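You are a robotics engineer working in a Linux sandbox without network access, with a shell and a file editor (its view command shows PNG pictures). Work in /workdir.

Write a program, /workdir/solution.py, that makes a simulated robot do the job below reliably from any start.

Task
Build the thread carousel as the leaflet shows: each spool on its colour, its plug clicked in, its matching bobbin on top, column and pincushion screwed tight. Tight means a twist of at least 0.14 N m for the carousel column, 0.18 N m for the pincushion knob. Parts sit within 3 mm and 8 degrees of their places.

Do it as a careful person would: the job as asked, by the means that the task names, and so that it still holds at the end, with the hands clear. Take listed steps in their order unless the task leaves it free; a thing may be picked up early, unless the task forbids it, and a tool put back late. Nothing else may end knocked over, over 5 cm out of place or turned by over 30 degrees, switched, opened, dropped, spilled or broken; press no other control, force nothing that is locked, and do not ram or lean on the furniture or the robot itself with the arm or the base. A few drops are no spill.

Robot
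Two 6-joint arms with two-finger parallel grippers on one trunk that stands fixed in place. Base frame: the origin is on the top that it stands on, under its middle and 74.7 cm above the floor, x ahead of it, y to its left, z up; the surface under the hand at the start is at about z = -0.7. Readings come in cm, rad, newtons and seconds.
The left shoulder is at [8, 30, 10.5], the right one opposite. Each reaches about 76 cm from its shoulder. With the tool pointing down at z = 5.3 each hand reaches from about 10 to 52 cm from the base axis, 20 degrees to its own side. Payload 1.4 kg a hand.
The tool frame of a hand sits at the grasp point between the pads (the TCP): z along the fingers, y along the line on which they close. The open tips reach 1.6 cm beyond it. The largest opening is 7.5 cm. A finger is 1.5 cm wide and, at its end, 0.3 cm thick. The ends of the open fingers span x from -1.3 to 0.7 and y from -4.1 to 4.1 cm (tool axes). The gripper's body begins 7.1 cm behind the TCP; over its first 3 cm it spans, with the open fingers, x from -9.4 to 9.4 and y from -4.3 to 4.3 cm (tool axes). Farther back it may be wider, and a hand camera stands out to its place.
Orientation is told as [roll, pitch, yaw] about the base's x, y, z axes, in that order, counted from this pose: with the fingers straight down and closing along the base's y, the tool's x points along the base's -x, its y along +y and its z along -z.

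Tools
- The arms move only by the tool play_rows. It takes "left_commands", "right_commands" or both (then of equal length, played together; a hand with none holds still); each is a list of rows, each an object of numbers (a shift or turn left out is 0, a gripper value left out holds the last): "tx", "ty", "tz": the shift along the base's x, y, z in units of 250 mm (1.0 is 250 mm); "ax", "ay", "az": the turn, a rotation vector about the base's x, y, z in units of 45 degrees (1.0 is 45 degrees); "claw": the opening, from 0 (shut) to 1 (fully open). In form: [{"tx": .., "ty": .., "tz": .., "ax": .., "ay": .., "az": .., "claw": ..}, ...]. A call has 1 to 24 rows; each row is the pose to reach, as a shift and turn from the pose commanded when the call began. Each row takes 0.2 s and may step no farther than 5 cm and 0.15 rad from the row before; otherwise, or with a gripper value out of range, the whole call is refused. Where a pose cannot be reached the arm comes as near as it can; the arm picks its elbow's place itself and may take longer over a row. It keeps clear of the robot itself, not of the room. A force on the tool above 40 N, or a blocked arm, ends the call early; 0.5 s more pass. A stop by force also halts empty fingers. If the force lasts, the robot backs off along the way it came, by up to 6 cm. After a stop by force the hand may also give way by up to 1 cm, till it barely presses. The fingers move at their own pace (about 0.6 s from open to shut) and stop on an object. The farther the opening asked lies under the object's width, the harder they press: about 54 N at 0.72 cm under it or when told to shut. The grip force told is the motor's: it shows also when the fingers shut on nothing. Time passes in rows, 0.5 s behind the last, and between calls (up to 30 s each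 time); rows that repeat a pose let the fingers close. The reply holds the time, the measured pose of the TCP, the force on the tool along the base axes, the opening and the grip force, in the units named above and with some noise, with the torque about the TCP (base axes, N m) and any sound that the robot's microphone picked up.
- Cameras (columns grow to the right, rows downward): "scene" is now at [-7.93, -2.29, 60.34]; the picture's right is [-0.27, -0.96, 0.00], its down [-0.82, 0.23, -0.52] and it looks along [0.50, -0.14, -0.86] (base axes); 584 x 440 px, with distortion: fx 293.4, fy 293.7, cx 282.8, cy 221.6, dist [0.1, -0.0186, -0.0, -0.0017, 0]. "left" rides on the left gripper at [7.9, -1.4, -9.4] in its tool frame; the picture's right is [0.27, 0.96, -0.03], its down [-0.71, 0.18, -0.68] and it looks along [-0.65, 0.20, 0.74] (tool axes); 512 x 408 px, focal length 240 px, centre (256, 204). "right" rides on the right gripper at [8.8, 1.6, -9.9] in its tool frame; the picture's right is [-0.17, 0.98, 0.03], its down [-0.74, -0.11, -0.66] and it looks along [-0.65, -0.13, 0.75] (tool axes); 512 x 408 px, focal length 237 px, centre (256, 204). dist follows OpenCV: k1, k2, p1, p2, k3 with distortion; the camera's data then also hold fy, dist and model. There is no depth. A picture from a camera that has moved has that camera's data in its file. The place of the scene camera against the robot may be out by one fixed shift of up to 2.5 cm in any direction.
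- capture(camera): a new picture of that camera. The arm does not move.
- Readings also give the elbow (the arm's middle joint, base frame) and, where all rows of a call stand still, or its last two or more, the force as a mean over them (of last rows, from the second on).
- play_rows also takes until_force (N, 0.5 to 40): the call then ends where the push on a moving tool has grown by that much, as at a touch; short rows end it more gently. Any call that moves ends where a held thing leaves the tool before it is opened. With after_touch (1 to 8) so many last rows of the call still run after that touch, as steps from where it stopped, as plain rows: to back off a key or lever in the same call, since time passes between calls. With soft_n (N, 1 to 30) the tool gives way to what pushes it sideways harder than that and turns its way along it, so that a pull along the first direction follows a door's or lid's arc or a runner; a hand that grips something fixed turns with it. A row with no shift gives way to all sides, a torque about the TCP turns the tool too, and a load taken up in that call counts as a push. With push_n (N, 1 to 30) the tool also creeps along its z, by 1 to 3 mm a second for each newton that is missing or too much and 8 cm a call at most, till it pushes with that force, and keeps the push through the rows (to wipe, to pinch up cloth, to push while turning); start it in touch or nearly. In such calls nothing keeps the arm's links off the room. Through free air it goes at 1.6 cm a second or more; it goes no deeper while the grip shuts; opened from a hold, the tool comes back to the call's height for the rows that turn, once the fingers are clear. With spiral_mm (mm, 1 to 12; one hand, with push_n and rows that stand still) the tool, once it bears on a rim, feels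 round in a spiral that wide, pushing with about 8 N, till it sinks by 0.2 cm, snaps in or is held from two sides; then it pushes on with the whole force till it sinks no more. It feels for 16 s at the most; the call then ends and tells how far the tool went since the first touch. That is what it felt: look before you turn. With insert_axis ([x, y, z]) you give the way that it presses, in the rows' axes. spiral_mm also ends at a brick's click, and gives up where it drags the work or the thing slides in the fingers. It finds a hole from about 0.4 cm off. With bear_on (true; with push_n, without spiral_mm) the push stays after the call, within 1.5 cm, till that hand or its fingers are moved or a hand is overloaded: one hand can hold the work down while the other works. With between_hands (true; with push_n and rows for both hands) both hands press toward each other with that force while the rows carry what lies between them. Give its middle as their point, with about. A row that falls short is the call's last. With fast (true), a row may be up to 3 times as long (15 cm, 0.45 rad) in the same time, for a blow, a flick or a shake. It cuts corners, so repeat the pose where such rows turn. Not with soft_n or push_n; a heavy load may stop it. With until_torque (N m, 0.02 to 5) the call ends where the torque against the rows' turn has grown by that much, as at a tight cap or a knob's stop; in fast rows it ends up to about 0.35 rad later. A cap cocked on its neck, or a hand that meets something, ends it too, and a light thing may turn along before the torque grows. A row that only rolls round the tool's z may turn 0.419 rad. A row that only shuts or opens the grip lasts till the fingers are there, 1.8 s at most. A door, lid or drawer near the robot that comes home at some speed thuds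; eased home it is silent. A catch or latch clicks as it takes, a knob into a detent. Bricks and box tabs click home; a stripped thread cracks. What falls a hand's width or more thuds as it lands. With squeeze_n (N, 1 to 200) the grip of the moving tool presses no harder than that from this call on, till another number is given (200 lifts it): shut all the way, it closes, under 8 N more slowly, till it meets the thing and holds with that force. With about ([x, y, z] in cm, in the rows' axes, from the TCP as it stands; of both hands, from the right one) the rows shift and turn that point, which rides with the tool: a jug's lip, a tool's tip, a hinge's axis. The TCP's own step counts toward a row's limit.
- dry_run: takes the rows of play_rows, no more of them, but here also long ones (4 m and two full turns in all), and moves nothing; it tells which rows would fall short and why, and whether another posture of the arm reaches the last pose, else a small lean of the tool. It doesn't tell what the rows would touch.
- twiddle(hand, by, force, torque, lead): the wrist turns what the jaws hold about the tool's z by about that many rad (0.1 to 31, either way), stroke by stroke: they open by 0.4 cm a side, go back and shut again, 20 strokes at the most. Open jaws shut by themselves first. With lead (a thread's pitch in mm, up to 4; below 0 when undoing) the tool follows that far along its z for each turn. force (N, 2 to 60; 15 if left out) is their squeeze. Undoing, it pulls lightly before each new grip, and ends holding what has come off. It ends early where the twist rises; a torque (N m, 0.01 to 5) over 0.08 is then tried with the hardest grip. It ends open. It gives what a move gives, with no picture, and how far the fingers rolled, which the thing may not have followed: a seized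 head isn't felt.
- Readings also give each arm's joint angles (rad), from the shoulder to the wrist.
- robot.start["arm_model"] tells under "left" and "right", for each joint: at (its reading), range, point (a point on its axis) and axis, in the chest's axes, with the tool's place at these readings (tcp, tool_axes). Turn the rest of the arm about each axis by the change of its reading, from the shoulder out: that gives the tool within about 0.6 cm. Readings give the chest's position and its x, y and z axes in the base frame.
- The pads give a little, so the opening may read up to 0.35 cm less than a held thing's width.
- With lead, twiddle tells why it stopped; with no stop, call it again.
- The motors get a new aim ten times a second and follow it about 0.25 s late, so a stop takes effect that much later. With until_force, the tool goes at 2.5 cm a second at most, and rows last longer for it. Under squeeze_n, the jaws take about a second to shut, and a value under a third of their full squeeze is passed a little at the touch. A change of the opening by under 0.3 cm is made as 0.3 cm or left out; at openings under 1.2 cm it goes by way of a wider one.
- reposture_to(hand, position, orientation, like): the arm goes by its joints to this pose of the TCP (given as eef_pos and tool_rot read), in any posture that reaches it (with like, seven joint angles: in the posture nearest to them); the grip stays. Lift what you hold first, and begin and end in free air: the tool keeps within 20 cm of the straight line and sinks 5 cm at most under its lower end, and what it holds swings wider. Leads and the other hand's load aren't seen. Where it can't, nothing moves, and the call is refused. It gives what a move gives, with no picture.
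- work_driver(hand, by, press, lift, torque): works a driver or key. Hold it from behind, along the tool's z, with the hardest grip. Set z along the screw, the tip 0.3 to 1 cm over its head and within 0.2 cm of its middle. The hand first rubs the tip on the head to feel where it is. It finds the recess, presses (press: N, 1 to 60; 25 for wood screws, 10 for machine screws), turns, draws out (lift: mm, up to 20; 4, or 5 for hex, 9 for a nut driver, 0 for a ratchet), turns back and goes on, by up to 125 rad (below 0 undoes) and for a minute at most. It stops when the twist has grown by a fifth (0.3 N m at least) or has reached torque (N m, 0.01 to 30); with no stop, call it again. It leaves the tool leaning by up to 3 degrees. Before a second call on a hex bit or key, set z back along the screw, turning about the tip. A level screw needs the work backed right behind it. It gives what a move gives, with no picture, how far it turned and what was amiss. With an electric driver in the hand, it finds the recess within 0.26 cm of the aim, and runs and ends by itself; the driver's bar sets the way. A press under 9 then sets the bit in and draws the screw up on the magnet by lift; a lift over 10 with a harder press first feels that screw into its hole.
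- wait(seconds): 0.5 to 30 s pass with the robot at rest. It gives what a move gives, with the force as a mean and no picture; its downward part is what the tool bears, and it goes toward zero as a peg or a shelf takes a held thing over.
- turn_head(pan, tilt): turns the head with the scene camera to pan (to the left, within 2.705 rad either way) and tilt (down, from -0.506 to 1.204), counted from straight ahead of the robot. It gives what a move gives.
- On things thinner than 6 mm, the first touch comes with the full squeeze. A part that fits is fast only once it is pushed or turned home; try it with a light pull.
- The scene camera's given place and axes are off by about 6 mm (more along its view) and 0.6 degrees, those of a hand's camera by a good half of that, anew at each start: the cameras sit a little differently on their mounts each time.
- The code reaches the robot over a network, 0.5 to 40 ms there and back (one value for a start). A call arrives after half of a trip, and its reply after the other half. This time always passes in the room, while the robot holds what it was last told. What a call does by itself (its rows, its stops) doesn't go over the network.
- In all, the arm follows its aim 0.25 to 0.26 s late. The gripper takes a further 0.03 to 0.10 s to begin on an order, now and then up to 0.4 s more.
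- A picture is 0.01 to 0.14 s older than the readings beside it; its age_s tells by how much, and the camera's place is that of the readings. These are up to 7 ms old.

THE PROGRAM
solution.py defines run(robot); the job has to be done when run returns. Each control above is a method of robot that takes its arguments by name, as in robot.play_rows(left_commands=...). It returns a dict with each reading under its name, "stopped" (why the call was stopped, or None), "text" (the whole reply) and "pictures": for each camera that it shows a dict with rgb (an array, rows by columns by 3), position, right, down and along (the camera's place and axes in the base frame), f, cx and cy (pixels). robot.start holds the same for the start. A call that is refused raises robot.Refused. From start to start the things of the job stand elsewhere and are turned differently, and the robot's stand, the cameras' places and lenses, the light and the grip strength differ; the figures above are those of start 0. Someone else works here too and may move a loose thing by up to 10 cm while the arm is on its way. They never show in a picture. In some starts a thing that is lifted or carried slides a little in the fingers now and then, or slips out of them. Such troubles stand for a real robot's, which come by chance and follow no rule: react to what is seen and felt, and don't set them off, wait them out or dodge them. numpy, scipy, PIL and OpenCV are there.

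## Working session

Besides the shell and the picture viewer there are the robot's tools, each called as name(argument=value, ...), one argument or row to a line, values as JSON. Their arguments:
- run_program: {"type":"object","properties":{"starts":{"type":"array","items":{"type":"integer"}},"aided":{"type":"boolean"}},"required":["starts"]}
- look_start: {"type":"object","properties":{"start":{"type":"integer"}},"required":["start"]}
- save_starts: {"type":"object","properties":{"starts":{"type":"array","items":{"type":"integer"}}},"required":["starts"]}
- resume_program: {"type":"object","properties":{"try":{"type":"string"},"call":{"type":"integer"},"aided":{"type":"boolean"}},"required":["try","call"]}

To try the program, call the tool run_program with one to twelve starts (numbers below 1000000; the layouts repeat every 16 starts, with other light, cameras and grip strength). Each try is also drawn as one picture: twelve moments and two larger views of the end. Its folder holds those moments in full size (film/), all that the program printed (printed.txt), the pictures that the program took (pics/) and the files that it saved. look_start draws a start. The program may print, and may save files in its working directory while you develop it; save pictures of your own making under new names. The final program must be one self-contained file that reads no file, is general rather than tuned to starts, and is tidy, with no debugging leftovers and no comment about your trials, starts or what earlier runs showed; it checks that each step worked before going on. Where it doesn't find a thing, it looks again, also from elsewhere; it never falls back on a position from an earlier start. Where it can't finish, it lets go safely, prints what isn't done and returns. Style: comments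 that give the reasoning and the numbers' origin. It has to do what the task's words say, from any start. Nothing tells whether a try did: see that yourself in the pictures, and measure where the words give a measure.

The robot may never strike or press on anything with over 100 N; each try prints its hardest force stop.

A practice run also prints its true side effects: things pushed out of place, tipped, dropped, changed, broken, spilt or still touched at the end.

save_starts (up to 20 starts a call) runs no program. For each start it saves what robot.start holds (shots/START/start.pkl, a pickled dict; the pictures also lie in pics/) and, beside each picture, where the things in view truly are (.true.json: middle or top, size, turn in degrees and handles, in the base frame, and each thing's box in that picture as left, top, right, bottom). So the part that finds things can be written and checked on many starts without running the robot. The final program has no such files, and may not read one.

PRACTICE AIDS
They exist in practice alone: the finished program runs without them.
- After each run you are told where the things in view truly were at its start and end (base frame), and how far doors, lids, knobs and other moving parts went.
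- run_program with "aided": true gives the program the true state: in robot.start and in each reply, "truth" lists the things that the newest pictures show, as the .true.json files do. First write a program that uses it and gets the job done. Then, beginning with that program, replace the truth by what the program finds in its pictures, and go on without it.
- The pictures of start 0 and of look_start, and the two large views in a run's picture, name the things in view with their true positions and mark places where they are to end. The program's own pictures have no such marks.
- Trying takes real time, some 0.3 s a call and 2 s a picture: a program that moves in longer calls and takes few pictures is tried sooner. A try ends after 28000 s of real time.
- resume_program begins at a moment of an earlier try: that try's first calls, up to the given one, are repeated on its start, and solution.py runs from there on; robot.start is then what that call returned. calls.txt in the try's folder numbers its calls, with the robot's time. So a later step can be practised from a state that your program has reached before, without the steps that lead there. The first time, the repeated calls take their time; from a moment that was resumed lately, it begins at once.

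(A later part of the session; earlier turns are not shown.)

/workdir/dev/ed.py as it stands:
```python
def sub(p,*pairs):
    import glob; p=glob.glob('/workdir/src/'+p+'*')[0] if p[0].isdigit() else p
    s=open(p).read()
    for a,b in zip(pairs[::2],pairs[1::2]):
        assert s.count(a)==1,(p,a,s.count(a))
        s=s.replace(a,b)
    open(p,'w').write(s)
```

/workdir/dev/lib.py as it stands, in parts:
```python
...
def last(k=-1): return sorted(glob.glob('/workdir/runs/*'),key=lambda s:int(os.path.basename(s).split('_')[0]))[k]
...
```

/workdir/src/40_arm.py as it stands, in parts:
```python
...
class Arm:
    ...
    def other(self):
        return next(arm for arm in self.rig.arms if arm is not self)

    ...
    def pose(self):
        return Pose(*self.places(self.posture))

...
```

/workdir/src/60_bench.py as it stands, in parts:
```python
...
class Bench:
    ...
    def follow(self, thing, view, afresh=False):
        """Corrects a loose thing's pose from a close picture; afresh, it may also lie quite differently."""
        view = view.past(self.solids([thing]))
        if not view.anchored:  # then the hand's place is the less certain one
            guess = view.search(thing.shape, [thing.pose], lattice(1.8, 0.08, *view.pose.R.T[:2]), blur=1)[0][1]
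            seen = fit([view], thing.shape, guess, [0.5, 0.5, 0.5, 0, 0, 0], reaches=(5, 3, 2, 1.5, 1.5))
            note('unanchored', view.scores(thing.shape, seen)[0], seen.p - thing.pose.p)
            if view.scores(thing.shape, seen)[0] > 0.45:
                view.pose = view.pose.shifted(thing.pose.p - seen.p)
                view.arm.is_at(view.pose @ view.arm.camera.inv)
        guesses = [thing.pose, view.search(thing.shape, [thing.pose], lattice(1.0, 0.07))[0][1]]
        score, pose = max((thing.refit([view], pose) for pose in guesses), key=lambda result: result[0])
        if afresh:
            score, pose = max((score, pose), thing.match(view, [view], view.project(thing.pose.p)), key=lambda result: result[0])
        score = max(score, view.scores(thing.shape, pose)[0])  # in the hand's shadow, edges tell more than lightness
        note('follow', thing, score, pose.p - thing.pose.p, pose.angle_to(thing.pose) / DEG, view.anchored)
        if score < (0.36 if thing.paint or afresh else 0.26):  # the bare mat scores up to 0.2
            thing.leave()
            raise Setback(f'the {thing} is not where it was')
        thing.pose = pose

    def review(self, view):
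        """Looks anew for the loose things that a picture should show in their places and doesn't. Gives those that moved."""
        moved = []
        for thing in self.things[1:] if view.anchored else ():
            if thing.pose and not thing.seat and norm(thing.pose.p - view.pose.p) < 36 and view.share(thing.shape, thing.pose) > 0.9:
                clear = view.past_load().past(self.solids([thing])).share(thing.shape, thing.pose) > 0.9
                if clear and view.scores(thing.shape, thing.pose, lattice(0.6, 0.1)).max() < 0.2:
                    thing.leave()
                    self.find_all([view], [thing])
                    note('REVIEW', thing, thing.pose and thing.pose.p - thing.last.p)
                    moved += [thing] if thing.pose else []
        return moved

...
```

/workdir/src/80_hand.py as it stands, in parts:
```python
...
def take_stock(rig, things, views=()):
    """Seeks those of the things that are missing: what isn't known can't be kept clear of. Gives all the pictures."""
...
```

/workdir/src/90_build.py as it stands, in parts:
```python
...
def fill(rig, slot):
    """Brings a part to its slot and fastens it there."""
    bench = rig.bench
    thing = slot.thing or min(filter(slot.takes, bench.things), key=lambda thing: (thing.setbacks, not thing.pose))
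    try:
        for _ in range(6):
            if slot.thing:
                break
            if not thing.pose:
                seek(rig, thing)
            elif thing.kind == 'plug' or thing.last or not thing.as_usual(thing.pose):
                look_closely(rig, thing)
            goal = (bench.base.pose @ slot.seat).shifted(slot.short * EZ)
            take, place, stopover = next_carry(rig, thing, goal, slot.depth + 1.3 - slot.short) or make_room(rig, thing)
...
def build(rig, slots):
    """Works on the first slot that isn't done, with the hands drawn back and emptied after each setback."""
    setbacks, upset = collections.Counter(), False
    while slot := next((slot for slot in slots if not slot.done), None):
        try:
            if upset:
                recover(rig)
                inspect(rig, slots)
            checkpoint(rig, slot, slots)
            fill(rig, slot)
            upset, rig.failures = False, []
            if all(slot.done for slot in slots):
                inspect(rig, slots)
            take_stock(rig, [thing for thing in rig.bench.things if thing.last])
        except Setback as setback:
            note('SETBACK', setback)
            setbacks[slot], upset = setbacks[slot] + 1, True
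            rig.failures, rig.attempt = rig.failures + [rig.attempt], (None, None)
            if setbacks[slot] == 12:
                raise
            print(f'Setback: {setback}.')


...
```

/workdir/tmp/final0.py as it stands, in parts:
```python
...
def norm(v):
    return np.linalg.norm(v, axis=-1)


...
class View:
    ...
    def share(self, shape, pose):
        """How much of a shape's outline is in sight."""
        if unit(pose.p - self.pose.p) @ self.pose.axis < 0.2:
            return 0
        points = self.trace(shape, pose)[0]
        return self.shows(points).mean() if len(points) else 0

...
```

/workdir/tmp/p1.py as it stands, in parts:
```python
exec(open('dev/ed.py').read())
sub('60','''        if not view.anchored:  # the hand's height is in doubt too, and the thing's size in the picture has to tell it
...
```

View /workdir/tmp/m.png

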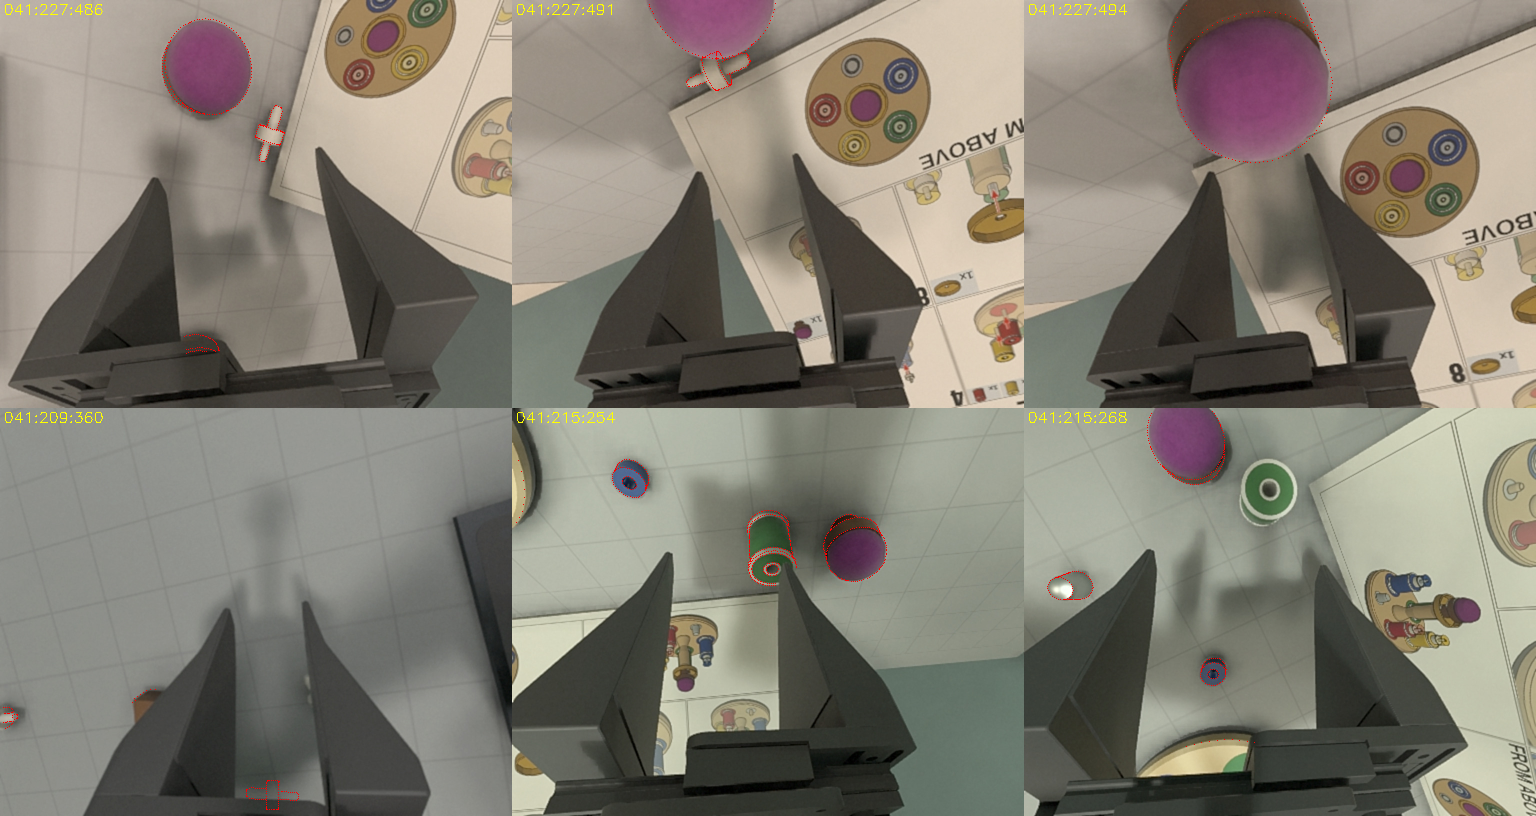

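```bash
cd /workdir && cat > tmp/p.py <<'E'
exec(open('dev/ed.py').read())
sub('60', """                    moved += [thing] if thing.pose else []
""", """                    if thing.pose and norm(thing.pose.p - thing.last.p) > 11:  # things are moved by up to 10 cm
                        thing.pose = None
                    moved.append(thing)
""", """Gives those that moved.\"\"\"""", """Gives these things.\"\"\"""",
"""        if not view.anchored:  # then the hand's place""", """        if not afresh and view.share(thing.shape, thing.pose) < 0.4:  # it is hidden, so the fingers will have to tell
            return
        if not view.anchored:  # then the hand's place""")
sub('90', """            take_stock(rig, [thing for thing in rig.bench.things if thing.last])
""", "", """(thing.setbacks, not thing.pose))
""", """(thing.setbacks, not thing.pose))
    take_stock(rig, [other for other in bench.things if other.last and other is not thing])
""")
E
python3 tmp/p.py; sed -n 330,361p src/40_arm.py; sed -n 384,420p src/40_arm.py; sed -n 1,62p src/50_rig.py
```

```text
    def fingers(self, gap, squeeze=None):
        """Opens or shuts the fingers, after taking any strain off the arm."""
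        self.play([self.posture] * 2, gap, **({'squeeze_n': squeeze} if squeeze else {}))

    # ---- seeing

    def look(self):
        """Takes a picture, and from the mat's lines in it learns where the hand truly is."""
        view = self.view_of(self.rig.robot.capture(camera=self.side)['pictures'][self.side], self.posture)
        if view.anchored and self.records:
            hand = view.pose @ self.camera.inv
            if len(self.records) < 30 and min(norm(view.posture - posture) for posture, _ in self.records) > 0.4:
                self.records.append((view.posture, hand))
                self.calibrate()
            self.is_at(hand)
        return view

    def screen(self, view):
        """Marks what the gripper, the furniture and the arms hide in a picture."""
        view.sight = np.minimum(view.frame(), self.shape().sight(view))
        card = self.rig.stand @ self.rig.leaflet
        v, u = np.nonzero(view.patch(card(CARD), 4))
        depth = (card.p - view.pose.p) @ card.R[:, 0] / (view.rays(np.c_[u, v]) @ view.pose.R.T @ card.R[:, 0])
        view.sight[v, u] = np.minimum(view.sight[v, u], depth)
        for solid in self.rig.fixtures() + self.other.limbs()[:6] + self.limbs(view.posture)[:1]:
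            view.screen(solid.corners())

    def view_of(self, picture, posture):
        """A picture taken at a posture, with the camera's pose from the mat's lines if they show."""
        view = View(picture)
        view.arm, view.posture, view.pose = self, posture, Pose(*self.places(posture)) @ self.camera
        self.screen(view)
    def look_at(self, spot, distance, avoid=None, slant=0.0):
        """Takes a picture of a spot, if it can at a slant from straight above, and away from a direction to avoid."""
        ray = unit([-0.5, 0, 0.87])  # in tool axes: passes just before the fingertips
        axes = [turn(tilt) @ turn(yaw * EZ) @ DOWN for tilt in lattice(0.75, 0.25) for yaw in np.arange(18) * 20 * DEG]
        poses = [Pose(spot - R @ (self.camera.p + distance * ray), R) for R in axes]
        postures, rays = self.postures(poses), np.array(axes) @ ray
        cost = np.abs(np.arccos(-rays[:, 2]) - slant) * (1 + 3 * slant) + 0.12 * norm(postures - self.posture)
        if avoid is not None:
            cost -= 3 * np.minimum(norm(rays - avoid), 0.6)
        solids = self.rig.obstacles() + self.other.limbs()
        cost += hiddenness(spot - 3.5 * rays, spot - distance * rays, solids)
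        for k in [k for k in np.argsort(cost) if self.margin(postures[k]) > 0.08][:60]:
            if self.clearance(postures[k:k + 1], solids, load=self.load())[0] > 3:
                try:
                    self.travel(postures[k], None if self.held else WIDEST)
                    return self.look()
                except NoWay:
                    continue

    def is_at(self, pose):
        self.residue = Pose()
        model = self.pose
        self.residue = Pose(pose.p - model.p, pose.R @ model.R.T)

    def find_camera(self, pictures):
        """The camera sits some mm from where its data say; the open fingers in its pictures tell where."""
        fingers = Wire([chain(side, 0.15) for side in pair(FINGER_OUTLINE, self.gap)])
        views = [View(picture) for picture in pictures]
        for view in views:
            view.pose = self.camera
        guesses = [Pose(self.camera.axis * k) for k in np.arange(-1.2, 1.3, 0.3)]
        shifts = lattice(1.2, 0.06, *self.camera.R.T[:2])
        pose = max((view.search(fingers, guesses, shifts, blur=2)[0] for view in views[:3]), key=lambda r: r[0])[1]
        pose = fit(views, fingers, pose, [0.4] * 3 + [0.003] * 3, Pose(), reaches=(5, 3, 2, 1.5, 1.5))
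        self.camera, self.shapes = pose.inv @ self.camera, {}


# ---------------------------------------------------------------- the robot on its mat

# The leaflet is an A3 card that leans back by 30 degrees; its frame is at the middle of its lower edge.
CARD = np.array([(0, -21, 0), (0, 21, 0), (0, 21, 29.7), (0, -21, 29.7)])
LEAFLET = Wire([chain(CARD[[0, 1, 2, 3, 0]], 1.0)], 0.8)
MAT_HALF, MAT_FRONT, MAT_BACK = 56, -59, 18  # the mat's edges from the leaflet's foot, less 3 cm
# Spots round an arm's foot (bearing toward the other arm, reach) whose pictures overlap to cover all that it reaches.
SURVEY = ((-0.75, 32), (-0.35, 50), (0.1, 55), (0.55, 50), (0.05, 29), (0, 11), (1.35, 25), (0.75, 30))


class Rig:
    """The robot's two arms, where it stands on the mat, and what is around it."""

    def __init__(self, robot):
        self.robot, self.state, self.sounds = robot, dict(robot.start), []
        ruling = sum(ruling_of(View(robot.start['pictures'][side])) for side in ('left', 'right'))
        self.stand = Pose(0.5 * EZ, turn(-np.angle(ruling) / 4 * EZ))  # the robot's base frame on the mat
        self.arms = [Arm(self, 'left'), Arm(self, 'right')]
        self.bench = Bench(self)
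        self.leaflet = None
        self.attempt, self.failures = (None, None), []  # arm and posture of the latest approach, and of those that went wrong

    def call(self, name, **arguments):
        try:
            reply = getattr(self.robot, name)(**arguments)
        except self.robot.Refused as refusal:
            raise Setback(f'the robot refused: {refusal}') from refusal
        self.state.update(reply)
        self.sounds += [str(reply[key]) for key in reply if 'sound' in key or 'heard' in key]
        return reply

    @property
    def clicked(self):
        return any('snap' in sound or 'click' in sound for sound in self.sounds)

    @property
    def desk(self):
        """A frame on the mat, square to it, at the middle of the leaflet's foot."""
        return Pose(self.stand(self.leaflet.p) * [1, 1, 0])

    def fixtures(self):
        """The head camera's mast with its foot, and each arm's plate and first motor."""
        solids = [Solid(self.stand, 5.2, 3), Solid.rod(self.stand.p, self.stand(MAST), 2.6)]
        for arm in self.arms:
            plate = self.stand @ Pose(arm.chain.foot - EZ)
            solids += [Solid(plate, 4.25, 11, 1), Solid(plate, 3.7, 11)]
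        return solids

    def furniture(self):
        solids = self.fixtures()
        if self.leaflet:
            solids += [Solid(self.stand @ self.leaflet @ Pose((4, 0, 14)), 4.1, 21.1, 16),
                       Solid(self.desk.shifted(80 * EY), 200, 10, 200)]  # the wall, 10 cm or more left of the mat
        return solids

    def obstacles(self, but=()):
        solids, base = [Solid(Pose(-10 * EZ), 300, 300, 10)] + self.furniture() + self.bench.solids(but), self.bench.base
        if base.last and not base.pose:  # someone has moved it, by 10 cm at most
            solids += [Solid(s.pose, s.half[0] + 10, s.half[1]) for t in [base] + self.bench.fitted for s in t.shape.solids(t.last)]
        return solids
```

```bash
cd /workdir && ls src dev && wc -l src/* && cat src/90_build.py
```

```text
dev:
an1.py
arm0.py
base0.py
bias.py
build.sh
drops
dry.py
ed.py
f
fitfinger.py
fitleaf.py
fitparts.py
fitshape.py
grid0.py
ins.py
kin0.py
lib.py
mc.py
mont.py
moves.py
n
plugset.py
pushes.py
rec.py
s
slips.py
strip.py
surv.py
t1.py
t10.py
t11.py
t12.py
t13.py
t14.py
t15.py
t16.py
t17.py
t18.py
t19.py
t2.py
t3.py
t4.py
t5.py
t6.py
t7.py
t8.py
t9.py
t_yaw.py
vw.py
x_1.py
x_2.py
x_3.py
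x_4.py
x_lib.py
x_model.py
x_survey.py

src:
00_head.py
10_shapes.py
20_view.py
30_kin.py
40_arm.py
50_rig.py
60_bench.py
70_plan.py
80_hand.py
90_build.py
   113 src/00_head.py
   170 src/10_shapes.py
   274 src/20_view.py
   123 src/30_kin.py
   418 src/40_arm.py
   175 src/50_rig.py
   341 src/60_bench.py
   187 src/70_plan.py
   185 src/80_hand.py
   350 src/90_build.py
  2336 total


# ---------------------------------------------------------------- building

# For each kind, its height over the seat (cm) where it meets its post, where it is surely past the post's chamfer, and
# where only the thread or the click is left.
DEPTHS = {'column': (1.15, 0.8, 0.5), 'spool': (2.4, 1.95, 0), 'plug': (1.44, 1.0, 0.45), 'bobbin': (1.3, 0.85, 0),
          'thimble': (1.6, 1.1, 0), 'dish': (1.45, 1.0, 0), 'knob': (1.05, 0.9, 0.7)}
PITCH = 0.125  # both studs are M8


class Slot:
    """A part's place on the carousel, on top of another part or at a point of the base's deck."""

    def __init__(self, kind, paint=None, at=None, under=None, over=0.0):
        self.kind, self.paint, self.under = kind, paint, under
        self.foot = at if under is None else under.foot + over * EZ
        self.seat = Pose(self.foot + KINDS[kind][0].height / 2 * EZ)
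        self.depth, self.entered, self.short = DEPTHS[kind]
        self.thing, self.done = None, False

    def __str__(self):
        return f'{self.paint} {self.kind}' if self.paint else self.kind

    @property
    def spool(self):
        """The slot of the spool that this one rides on, if any."""
        return self.under and (self.under if self.under.kind == 'spool' else self.under.spool)

    @property
    def height(self):
        """How far its thing is over the seat."""
        return self.thing.seat.p[2] - self.seat.p[2]

    def vacate(self, bench):
        self.thing.leave()
        bench.seat(self.thing, None)
        self.thing, self.done = None, False

    def takes(self, thing):
        return thing.kind == self.kind and not thing.seat and (self.kind not in ('spool', 'bobbin') or thing.paint == self.paint)


def leaflet_steps(paints):
    """The slots in the leaflet's order, given the colours of the base's discs."""
    column = Slot('column', at=DECK * EZ)
    spools = [Slot('spool', paint, at=post) for paint, post in zip(paints, POSTS[1:])]
    plugs = [Slot('plug', spool.paint, under=spool, over=4.5 - 1.44) for spool in spools]
    bobbins = [Slot('bobbin', plug.paint, under=plug, over=2.4) for plug in plugs]
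    dish = Slot('dish', under=column, over=8.8)
    return [column, *spools, *plugs, *bobbins, Slot('thimble', at=POSTS[0]), dish, Slot('knob', under=dish, over=0.4)]


def see_carousel(arm):
    view = arm.look()
    arm.rig.bench.follow_carousel(view)
    arm.rig.bench.review(view)
    return view


def measure(slot, view, highest=FAR):
    """Checks that a slot's thing is on its post and notes how high it sits. Bad news is checked from other sides."""
    rig, thing = view.arm.rig, slot.thing
    heights = []  # one for each picture in which the place shows; FAR if the thing doesn't
    for looks_left in (4, 3, 2, 1, 0):
        score, pose = rig.bench.sighted(thing, slot.seat, view, 0.05, slot.depth)
        if score is not None:
            heights.append(max(pose.p[2] - slot.seat.p[2], 0) if score > 0.33 else FAR)  # an empty post scores up to 0.25
        note('height', slot, score or 0.0, pose.p[2] - slot.seat.p[2])
        if min(heights, default=FAR) < highest or len(heights) == 3 or not looks_left:
            break
        view = look_over(rig, pose.p, 22, unit(pose.p - view.pose.p), slant=0.3 + 0.125 * looks_left)
        rig.bench.follow_carousel(view)
    if not heights:
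        raise Setback(f'no picture shows the place of the {slot}')
    if min(heights) == FAR:
        slot.vacate(rig.bench)
        raise Setback(f'the {thing} is not on its post')
    rig.bench.seat(thing, slot.seat.shifted(min(heights) * EZ))
    return view


def confirm(slot, view, highest):
    """Checks that a slot's thing is all the way down."""
    bench, thing = view.arm.rig.bench, slot.thing
    view, height = measure(slot, view, highest), slot.height
    if height > highest:
        if not slot.short:  # it has stuck on the way, so it is to be taken off and put on again
            slot.vacate(bench)
            thing.pose = thing.last
        slot.done = False
        raise Setback(f'the {slot} sits {10 * height:.0f} mm too high')
    bench.seat(thing, slot.seat)
    return view


def fit_on(grasp, slot):
    """Lowers the held thing onto its post as far as it goes in this grip, and lets go."""
    arm, thing, bench = grasp.arm, grasp.thing, grasp.arm.rig.bench
    foot, clear = thing.shape.at(0), slot.depth + 0.4
    seat = square(bench.base.pose @ slot.seat, grasp.across)

    def hand(height):
        return seat.shifted(height * EZ) @ arm.grip.inv

    def offset():
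        return (arm.pose @ arm.grip)(foot) - seat(foot)

    def lower(height):
        """Whether it goes down to a height. A plug's stem is a tight fit that takes some 6 N."""
        for stir in (0, 0.25):  # where it stands on the post's chamfer, a small circle lets it drop
            with contextlib.suppress(CutShort):  # what counts is how deep it got
                arm.sink(hand(height - stir - 0.45 * (thing.kind != 'plug')), stir)
                if thing.kind == 'plug':
                    arm.push(arm.postures([hand(height - 0.2)])[0], 8)
            note('lower', stir, offset(), height, arm.value('ft_force'))
            if norm(offset()[:2]) > 0.8:
                raise Setback(f'the {thing} has gone down beside its post')
            if offset()[2] < height:
                return True
        return False

    hover(arm, hand(clear), (2.5, 1.6, 0.8))
    # Thing and post are lined up in one picture. What is left is the soft arm's drift as they touch, and the picture's
    # error along its line of sight, so each try is aimed off by so much in these two directions.
    for dodge in ((-0.08, 0), (-0.25, 0), (-0.1, -0.16), (-0.1, 0.16), (-0.4, 0), (0.1, 0), (-0.2, -0.3), (-0.2, 0.3)):
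        for tries_left in (3, 2, 1, 0):
            view = see_carousel(arm)
            see_grip(arm, view)
            seat = square(bench.base.pose @ slot.seat, grasp.across)
            if slot.spool:  # it has a millimetre of play on its pin
                score, spool = bench.sighted(slot.spool.thing, slot.spool.seat, view, 0.1, 0)
                if score is not None and score < 0.2:
                    slot.spool.done = False
                    raise Setback(f'the {slot.spool} does not show in its place')
                seat.p[:2] = spool.p[:2]
            seat.p += np.dot(dodge, [arm.drift(seat(foot) + clear * EZ), unit((seat.p - view.pose.p) * [1, 1, 0])])
            note('align', dodge[0] + .08 + dodge[1], offset() - clear * EZ, (arm.pose @ arm.grip).axis, err(arm))
            if arm.pose.angle_to(hand(clear)) > 0.1:  # it has turned in the fingers
                if hand_costs(arm, [hand(slot.short)], arm.gap + 1.6, clear, seat.p, arm.rig.obstacles())[0] == np.inf:
                    raise Setback(f'the {thing} has turned too far in the fingers')
            elif not tries_left or norm(offset()[:2]) < 0.1 and abs(offset()[2] - clear) < 0.3:
                break
            arm.settle(hand(clear))
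        if lower(slot.entered):
            break
        arm.settle(hand(clear))
    else:
        raise Setback(f'the {thing} does not go onto its post')
    bench.seat(thing, slot.seat.shifted(slot.short * EZ))
    slot.thing = thing
    if offset()[2] > slot.short + 0.2:
        lower(slot.short + 0.25)
    if thing.kind == 'plug':
        arm.push(arm.posture, 0)
    let_go(arm)


def press(rig, slot):
    """Holds a plug by its pin and pushes on its collar until it clicks."""
    plug, solids, gap = slot.thing, rig.obstacles([slot.thing]), 2.2
    hands = [square(plug.pose, across) @ grip_of(plug, lean, height=3.05, low=True).inv
             for lean in (0, -10, -20, -30) for across in heading(np.arange(24) * 15 * DEG)]
    leans = np.array([norm(hand.axis[:2]) for hand in hands])
    options = []
    for arm in rig.arms:
        # The wrist's motors are weak, so the push has to pass close by their axes.
        levers = [norm(arm.chain.jacobian(q, arm.chain.tool(q)[0])[3:, 2]) for q in arm.postures(hands)]
        costs = hand_costs(arm, hands, gap, 2.5, plug.pose.p, solids) + 0.15 * np.array(levers) + 0.8 * leans
        options.append((costs.min(), arm, plug.pose.inv @ hands[costs.argmin()]))
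    cost, arm, hold = min(options, key=lambda option: option[0])
    note('press', cost, arm.side)
    if cost == np.inf:
        raise NoWay(f'neither hand can press the {slot}')
    hover(arm, plug.pose @ hold, (3.5, 2.5), gap)
    measure(slot, see_carousel(arm))
    arm.settle(plug.pose @ hold)
    arm.fingers(0, 200)
    start = arm.aimed
    for force in range(12, 43, 5):  # push fits take up to 25 N, and the joints' friction eats a fifth
        with contextlib.suppress(CutShort):  # the robot takes the click for the plug's leaving the fingers, and stops
            arm.push(start, force)
        note('push', force, arm.gap, arm.value('ft_force'), arm.pose.p - (plug.pose @ hold).p, rig.sounds)
        if rig.clicked:
            break
    arm.push(start, 0)
    arm.fingers(gap)
    arm.glide(arm.pose.shifted(2.5 * EZ))
    confirm(slot, see_carousel(arm), 0.3 if rig.clicked else 0.08)


def stroke_for(rig, thing):
    """The arm, grip and clockwise run of finger directions that turn a thing on the middle stud farthest at one go."""
    best, solids, yaws = (0, None), rig.obstacles([thing]), np.arange(72, 0, -1) * 5 * DEG
    for arm, lean in itertools.product(rig.arms, (0, -10, -20, -30, -40, -50)):
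        grip = grip_of(thing, lean, height=8.45 if thing.kind == 'column' else None)
        hands = [square(thing.pose, across) @ grip.inv for across in heading(yaws)]
        costs = hand_costs(arm, hands, PINCH[thing.kind][2], 0.3, thing.pose.p, solids, watched=False)
        first = costs.argmax()
        good = np.r_[np.roll(costs < 2.2, -first), False]
        ends = np.nonzero(~good)[0]
        k = np.diff(ends).argmax()
        run = yaws[first] - np.arange(ends[k] + 1, ends[k + 1] - 3) * 5 * DEG  # the last 15 degrees are for tightening
        worth = min(len(run), 36) + 0.3 * lean - 0.1 * norm(thing.pose.p - arm.foot)
        if len(run) > 10 and (best[1] is None or worth > best[0]):
            entry = square(thing.pose, heading(run.mean())).shifted(4 * EZ) @ grip.inv
            if arm.margin(arm.postures([entry]))[0] > 0.04:
                best = (worth, (arm, grip, run))
    if best[1] is None:
        raise NoWay(f'neither hand can turn the {thing}')
    return best[1]


def screw(rig, slot):
    """Turns the column or the knob down its stud, stroke by stroke, and tightens it."""
    thing, gap = slot.thing, PINCH[slot.kind][2]
    arm, grip, yaws = stroke_for(rig, thing)
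    first, middle, last = yaws[0], yaws.mean(), yaws[-1]
    note('stroke', arm.side, grip.axis, np.ptp(yaws) / DEG)

    def hand(yaw):
        return square(thing.pose, heading(yaw)) @ grip.inv

    def yaw():
        return middle + wrap(np.arctan2(arm.pose.R[1, 1], arm.pose.R[0, 1]) - middle)

    def arc(start, end, step):
        return [hand(angle) for angle in np.linspace(start, end, int(abs(end - start) / step) + 2)]

    def tighten():
        """Whether steps of 2 degrees with the hardest grip bring the twist up to twice what is asked."""
        start, twists = yaw(), []
        arm.fingers(0, 200)
        for step in range(1, 8):
            arm.follow([arm.pose, hand(start - 0.03 * step)])
            twists.append(arm.twist())
            note('tighten', twists[-1], arm.value('moment'), ((arm.aimed - arm.posture) * 1000).round())
            if twists[-1] > 0.36 and step > 1:
                return True
        return np.mean(twists[-3:]) > 0.27  # the base turned along; that still is half as much again as is asked

    hover(arm, hand(middle), (4,), gap)
    measure(slot, see_carousel(arm))
    arm.settle(hand(middle))
    for stroke in range(int(2 * np.pi * (slot.height + 0.3) / PITCH / (first - last)) + 3):
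        arm.follow(arc(yaw(), first, 0.3), fast=True)
        if stroke % 3 == 0:
            measure(slot, see_carousel(arm))
        arm.settle(hand(first))
        arm.fingers(0, 36 / thing.shape.radius)  # with a friction of 0.45, the pads then slip at about 0.3 N m
        with contextlib.suppress(CutShort):  # the stop at the seat
            arm.follow(arc(first, last, 0.13), until_torque=0.25)
        note('turned', (first - yaw()) / DEG, arm.gap, arm.value('gripper_force'), arm.twist())
        rig.bench.seat(thing, slot.seat.shifted(max(slot.height - PITCH * (first - yaw()) / 2 / np.pi, 0) * EZ))
        tight = (yaw() > last + 0.035 or slot.height == 0) and tighten()
        arm.fingers(gap)
        if tight:
            break
    arm.follow(arc(yaw(), middle, 0.3), fast=True)
    arm.glide(hand(middle).shifted(4 * EZ), 0.8)
    confirm(slot, see_carousel(arm), 0.22)
    if not tight:
        raise Setback(f'the {thing} is not screwed home')


def fill(rig, slot):
    """Brings a part to its slot and fastens it there."""
    bench = rig.bench
    thing = slot.thing or min(filter(slot.takes, bench.things), key=lambda thing: (thing.setbacks, not thing.pose))
    take_stock(rig, [other for other in bench.things if other.last and other is not thing])
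    try:
        for _ in range(6):
            if slot.thing:
                break
            if not thing.pose:
                seek(rig, thing)
            elif thing.kind == 'plug' or thing.last or not thing.as_usual(thing.pose):
                look_closely(rig, thing)
            goal = (bench.base.pose @ slot.seat).shifted(slot.short * EZ)
            take, place, stopover = next_carry(rig, thing, goal, slot.depth + 1.3 - slot.short) or make_room(rig, thing)
            pick(take)
            if stopover:
                put_down(place, stopover)
            else:
                rig.sounds.clear()
                fit_on(place, slot)
        if not slot.thing:
            raise Setback(f'the {thing} gets no nearer to its place')
        if slot.kind == 'plug':
            press(rig, slot)
        elif slot.short:
            screw(rig, slot)
        else:
            confirm(slot, see_carousel(min(rig.arms, key=lambda arm: norm(arm.pose.p - thing.pose.p))), 0.25)
    except Setback:
        thing.setbacks += 1
        raise
    slot.done = True


def inspect(rig, slots):
    """Looks at the top finished part of each stack, which can only be right if those under it are."""
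    view = look_over(rig, rig.bench.base.pose(6 * EZ), 24, slant=0.7)
    rig.bench.follow_carousel(view)
    for slot in slots:
        if slot.done and not any(other.done and other.under is slot for other in slots):
            view = confirm(slot, view, 0.35)


def build(rig, slots):
    """Works on the first slot that isn't done, with the hands drawn back and emptied after each setback."""
    setbacks, upset = collections.Counter(), False
    while slot := next((slot for slot in slots if not slot.done), None):
        try:
            if upset:
                recover(rig)
                inspect(rig, slots)
            checkpoint(rig, slot, slots)
            fill(rig, slot)
            upset, rig.failures = False, []
            if all(slot.done for slot in slots):
                inspect(rig, slots)
        except Setback as setback:
            note('SETBACK', setback)
            setbacks[slot], upset = setbacks[slot] + 1, True
            rig.failures, rig.attempt = rig.failures + [rig.attempt], (None, None)
            if setbacks[slot] == 12:
                raise
            print(f'Setback: {setback}.')


def run(robot):
    rig, slots = Rig(robot), leaflet_steps(THREADS)
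    try:
        views = rig.set_up()
        rig.bench.find_all(views, rig.bench.things)
        views = take_stock(rig, rig.bench.things, views)
        if not rig.bench.base.pose:
            raise Setback('the base is not to be found')
        slots = leaflet_steps(rig.bench.disc_paints(views))
        build(rig, slots)
    except Setback as setback:
        print(f'Stopped: {setback}.')
        with contextlib.suppress(Setback):
            recover(rig)
    for arm in rig.arms:
        with contextlib.suppress(Setback):
            arm.park()
    undone = [str(slot) for slot in slots if not slot.done]
    print(f'Not done: {", ".join(undone)}.' if undone else 'The carousel is built.')
```

```bash
cd /workdir && cat dev/dry.py dev/build.sh dev/strip.py
```

```text
"""the whole job on each surveyed layout with a kinematic stand-in and perfect eyes"""
exec(open('/workdir/dev/lib.py').read())
import types
RUNS=sorted(glob.glob('/workdir/runs/0[02][93]_start1??'),key=lambda r:int(r[-3:])%16)
def world(run):
    f=f'/workdir/tmp/found{run[-3:]}.pkl'
    rig,views,T=surveyed(run); B=rig.bench
    if not os.path.exists(f):
        B.find_all(views,B.things); pickle.dump(([(t.pose.p,t.pose.R) for t in B.things],B.disc_paints(views)),open(f,'wb'))
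    P,paints=pickle.load(open(f,'rb'))
    for t,p in zip(B.things,P): t.pose=Pose(*p)
    fk=Fake(0); fk.state={**rig.robot.start,'stopped':None}; rig.robot=fk; rig.state.update(fk.state)
    return rig,paints
LOG=[]
def note(*a):
    if a[0]=='plan': LOG.append(f'{a[1].kind[:2]}{a[2]:.1f}'+(f'{a[3][0]}{a[6]:.0f}'+('s%.0f'%(np.arcsin(np.clip(a[7],-1,1))/DEG))*bool(abs(a[7])>.2)+'>'*(a[8] is not None)+f'({a[4]:.1f},{a[5]:.1f})'*bool(max(a[4:6])>2) if len(a)>4 else f'@{a[1].pose.p[:2].round()}'))
    if a[0]=='stroke': LOG.append(f'S{a[1][0]}{np.arcsin(a[2][0])/DEG:.0f}/{a[3]:.0f}')
    if a[0]=='press' and a[1]>1.3: LOG.append(f'P{a[1]:.1f}')
    if a[0]=='SETBACK': LOG.append(f'!!{a[1]}!!')
def err(a): pass
def checkpoint(*a): pass
Arm.look=lambda s:types.SimpleNamespace(arm=s,pose=s.pose@s.camera)
Bench.review=lambda *a:[]
Bench.follow=Bench.follow_carousel=see_grip=lambda *a,**k:None
Bench.sighted=lambda s,t,*a:(1,t.pose)
Arm.twist=lambda s:1
look_closely=lambda rig,t:look_over(rig,t.pose.p,19)
def _fingers(s,gap,squeeze=None): s.rig.robot.state[s.side+'_finger_gap']=s.rig.state[s.side+'_finger_gap']=gap or max(s.gap-1.3,.4)
Arm.fingers=_fingers
_play=Arm.play
def _p(s,postures,gap=None,**o):
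    if gap: _fingers(s,gap)
    m=s.chain.margin(np.array(postures)).min()
    if m<-.01: LOG.append(f'[limit {m:.2f} {sys._getframe(2).f_code.co_name}]')
    _play(s,postures,gap,**o)
Arm.play=_p
def _push(s,q,f):
    if f==8: s.play([q])
    if f>15:
        s.rig.sounds.append('snap'); t=[t for t in s.rig.bench.fitted if t.kind=='plug' and t.seat.p[2]>7.2][0]; s.rig.bench.seat(t,t.seat.shifted(-.45*EZ))
Arm.push=_push
def job(rig,paints):
    global print; print=lambda *a:None; LOG.clear()
    try:
        for a in rig.arms: a.travel(a.rest,WIDEST)
        build(rig,leaflet_steps(paints))
        for a in rig.arms: a.park()
    except Setback as e: LOG.append(f'FAILED {e}')
    del print
if __name__=='__main__':
  for run in RUNS:
    if len(sys.argv)>1 and str(int(run[-3:])%16) not in sys.argv[1:]: continue
    rig,paints=world(run); t0=time.process_time(); job(rig,paints)
    print(f'L{int(run[-3:])%16}',''.join(p[0] for p in paints),f"{rig.state['clock']:.0f}s cpu{time.process_time()-t0:.0f}",*LOG,flush=True)
#!/bin/bash
# build.sh final | [experiment.py] [checkpoint.pkl]
cd /workdir
if [ "$1" = final ]; then python3 dev/strip.py; else cat src/*.py dev/rec.py > solution.py
for f in "$@"; do case $f in *.pkl) python3 -c "import base64,sys;print('import base64\nCK=pickle.loads(base64.b64decode(%r))'%base64.b64encode(open('$f','rb').read()))" >> solution.py;; *) cat $f >> solution.py;; esac; done; fi
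python3 -m py_compile solution.py && wc -l solution.py
"""solution.py from src, without the notes"""
import glob,re
s=''.join(open(f).read() for f in sorted(glob.glob('/workdir/src/*.py')))
keep=[l for l in s.split('\n') if not re.search(r"\bnote\(|\bcheckpoint\(|finger_score|self\.misses =",l)]
open('/workdir/solution.py','w').write('\n'.join(keep))
```

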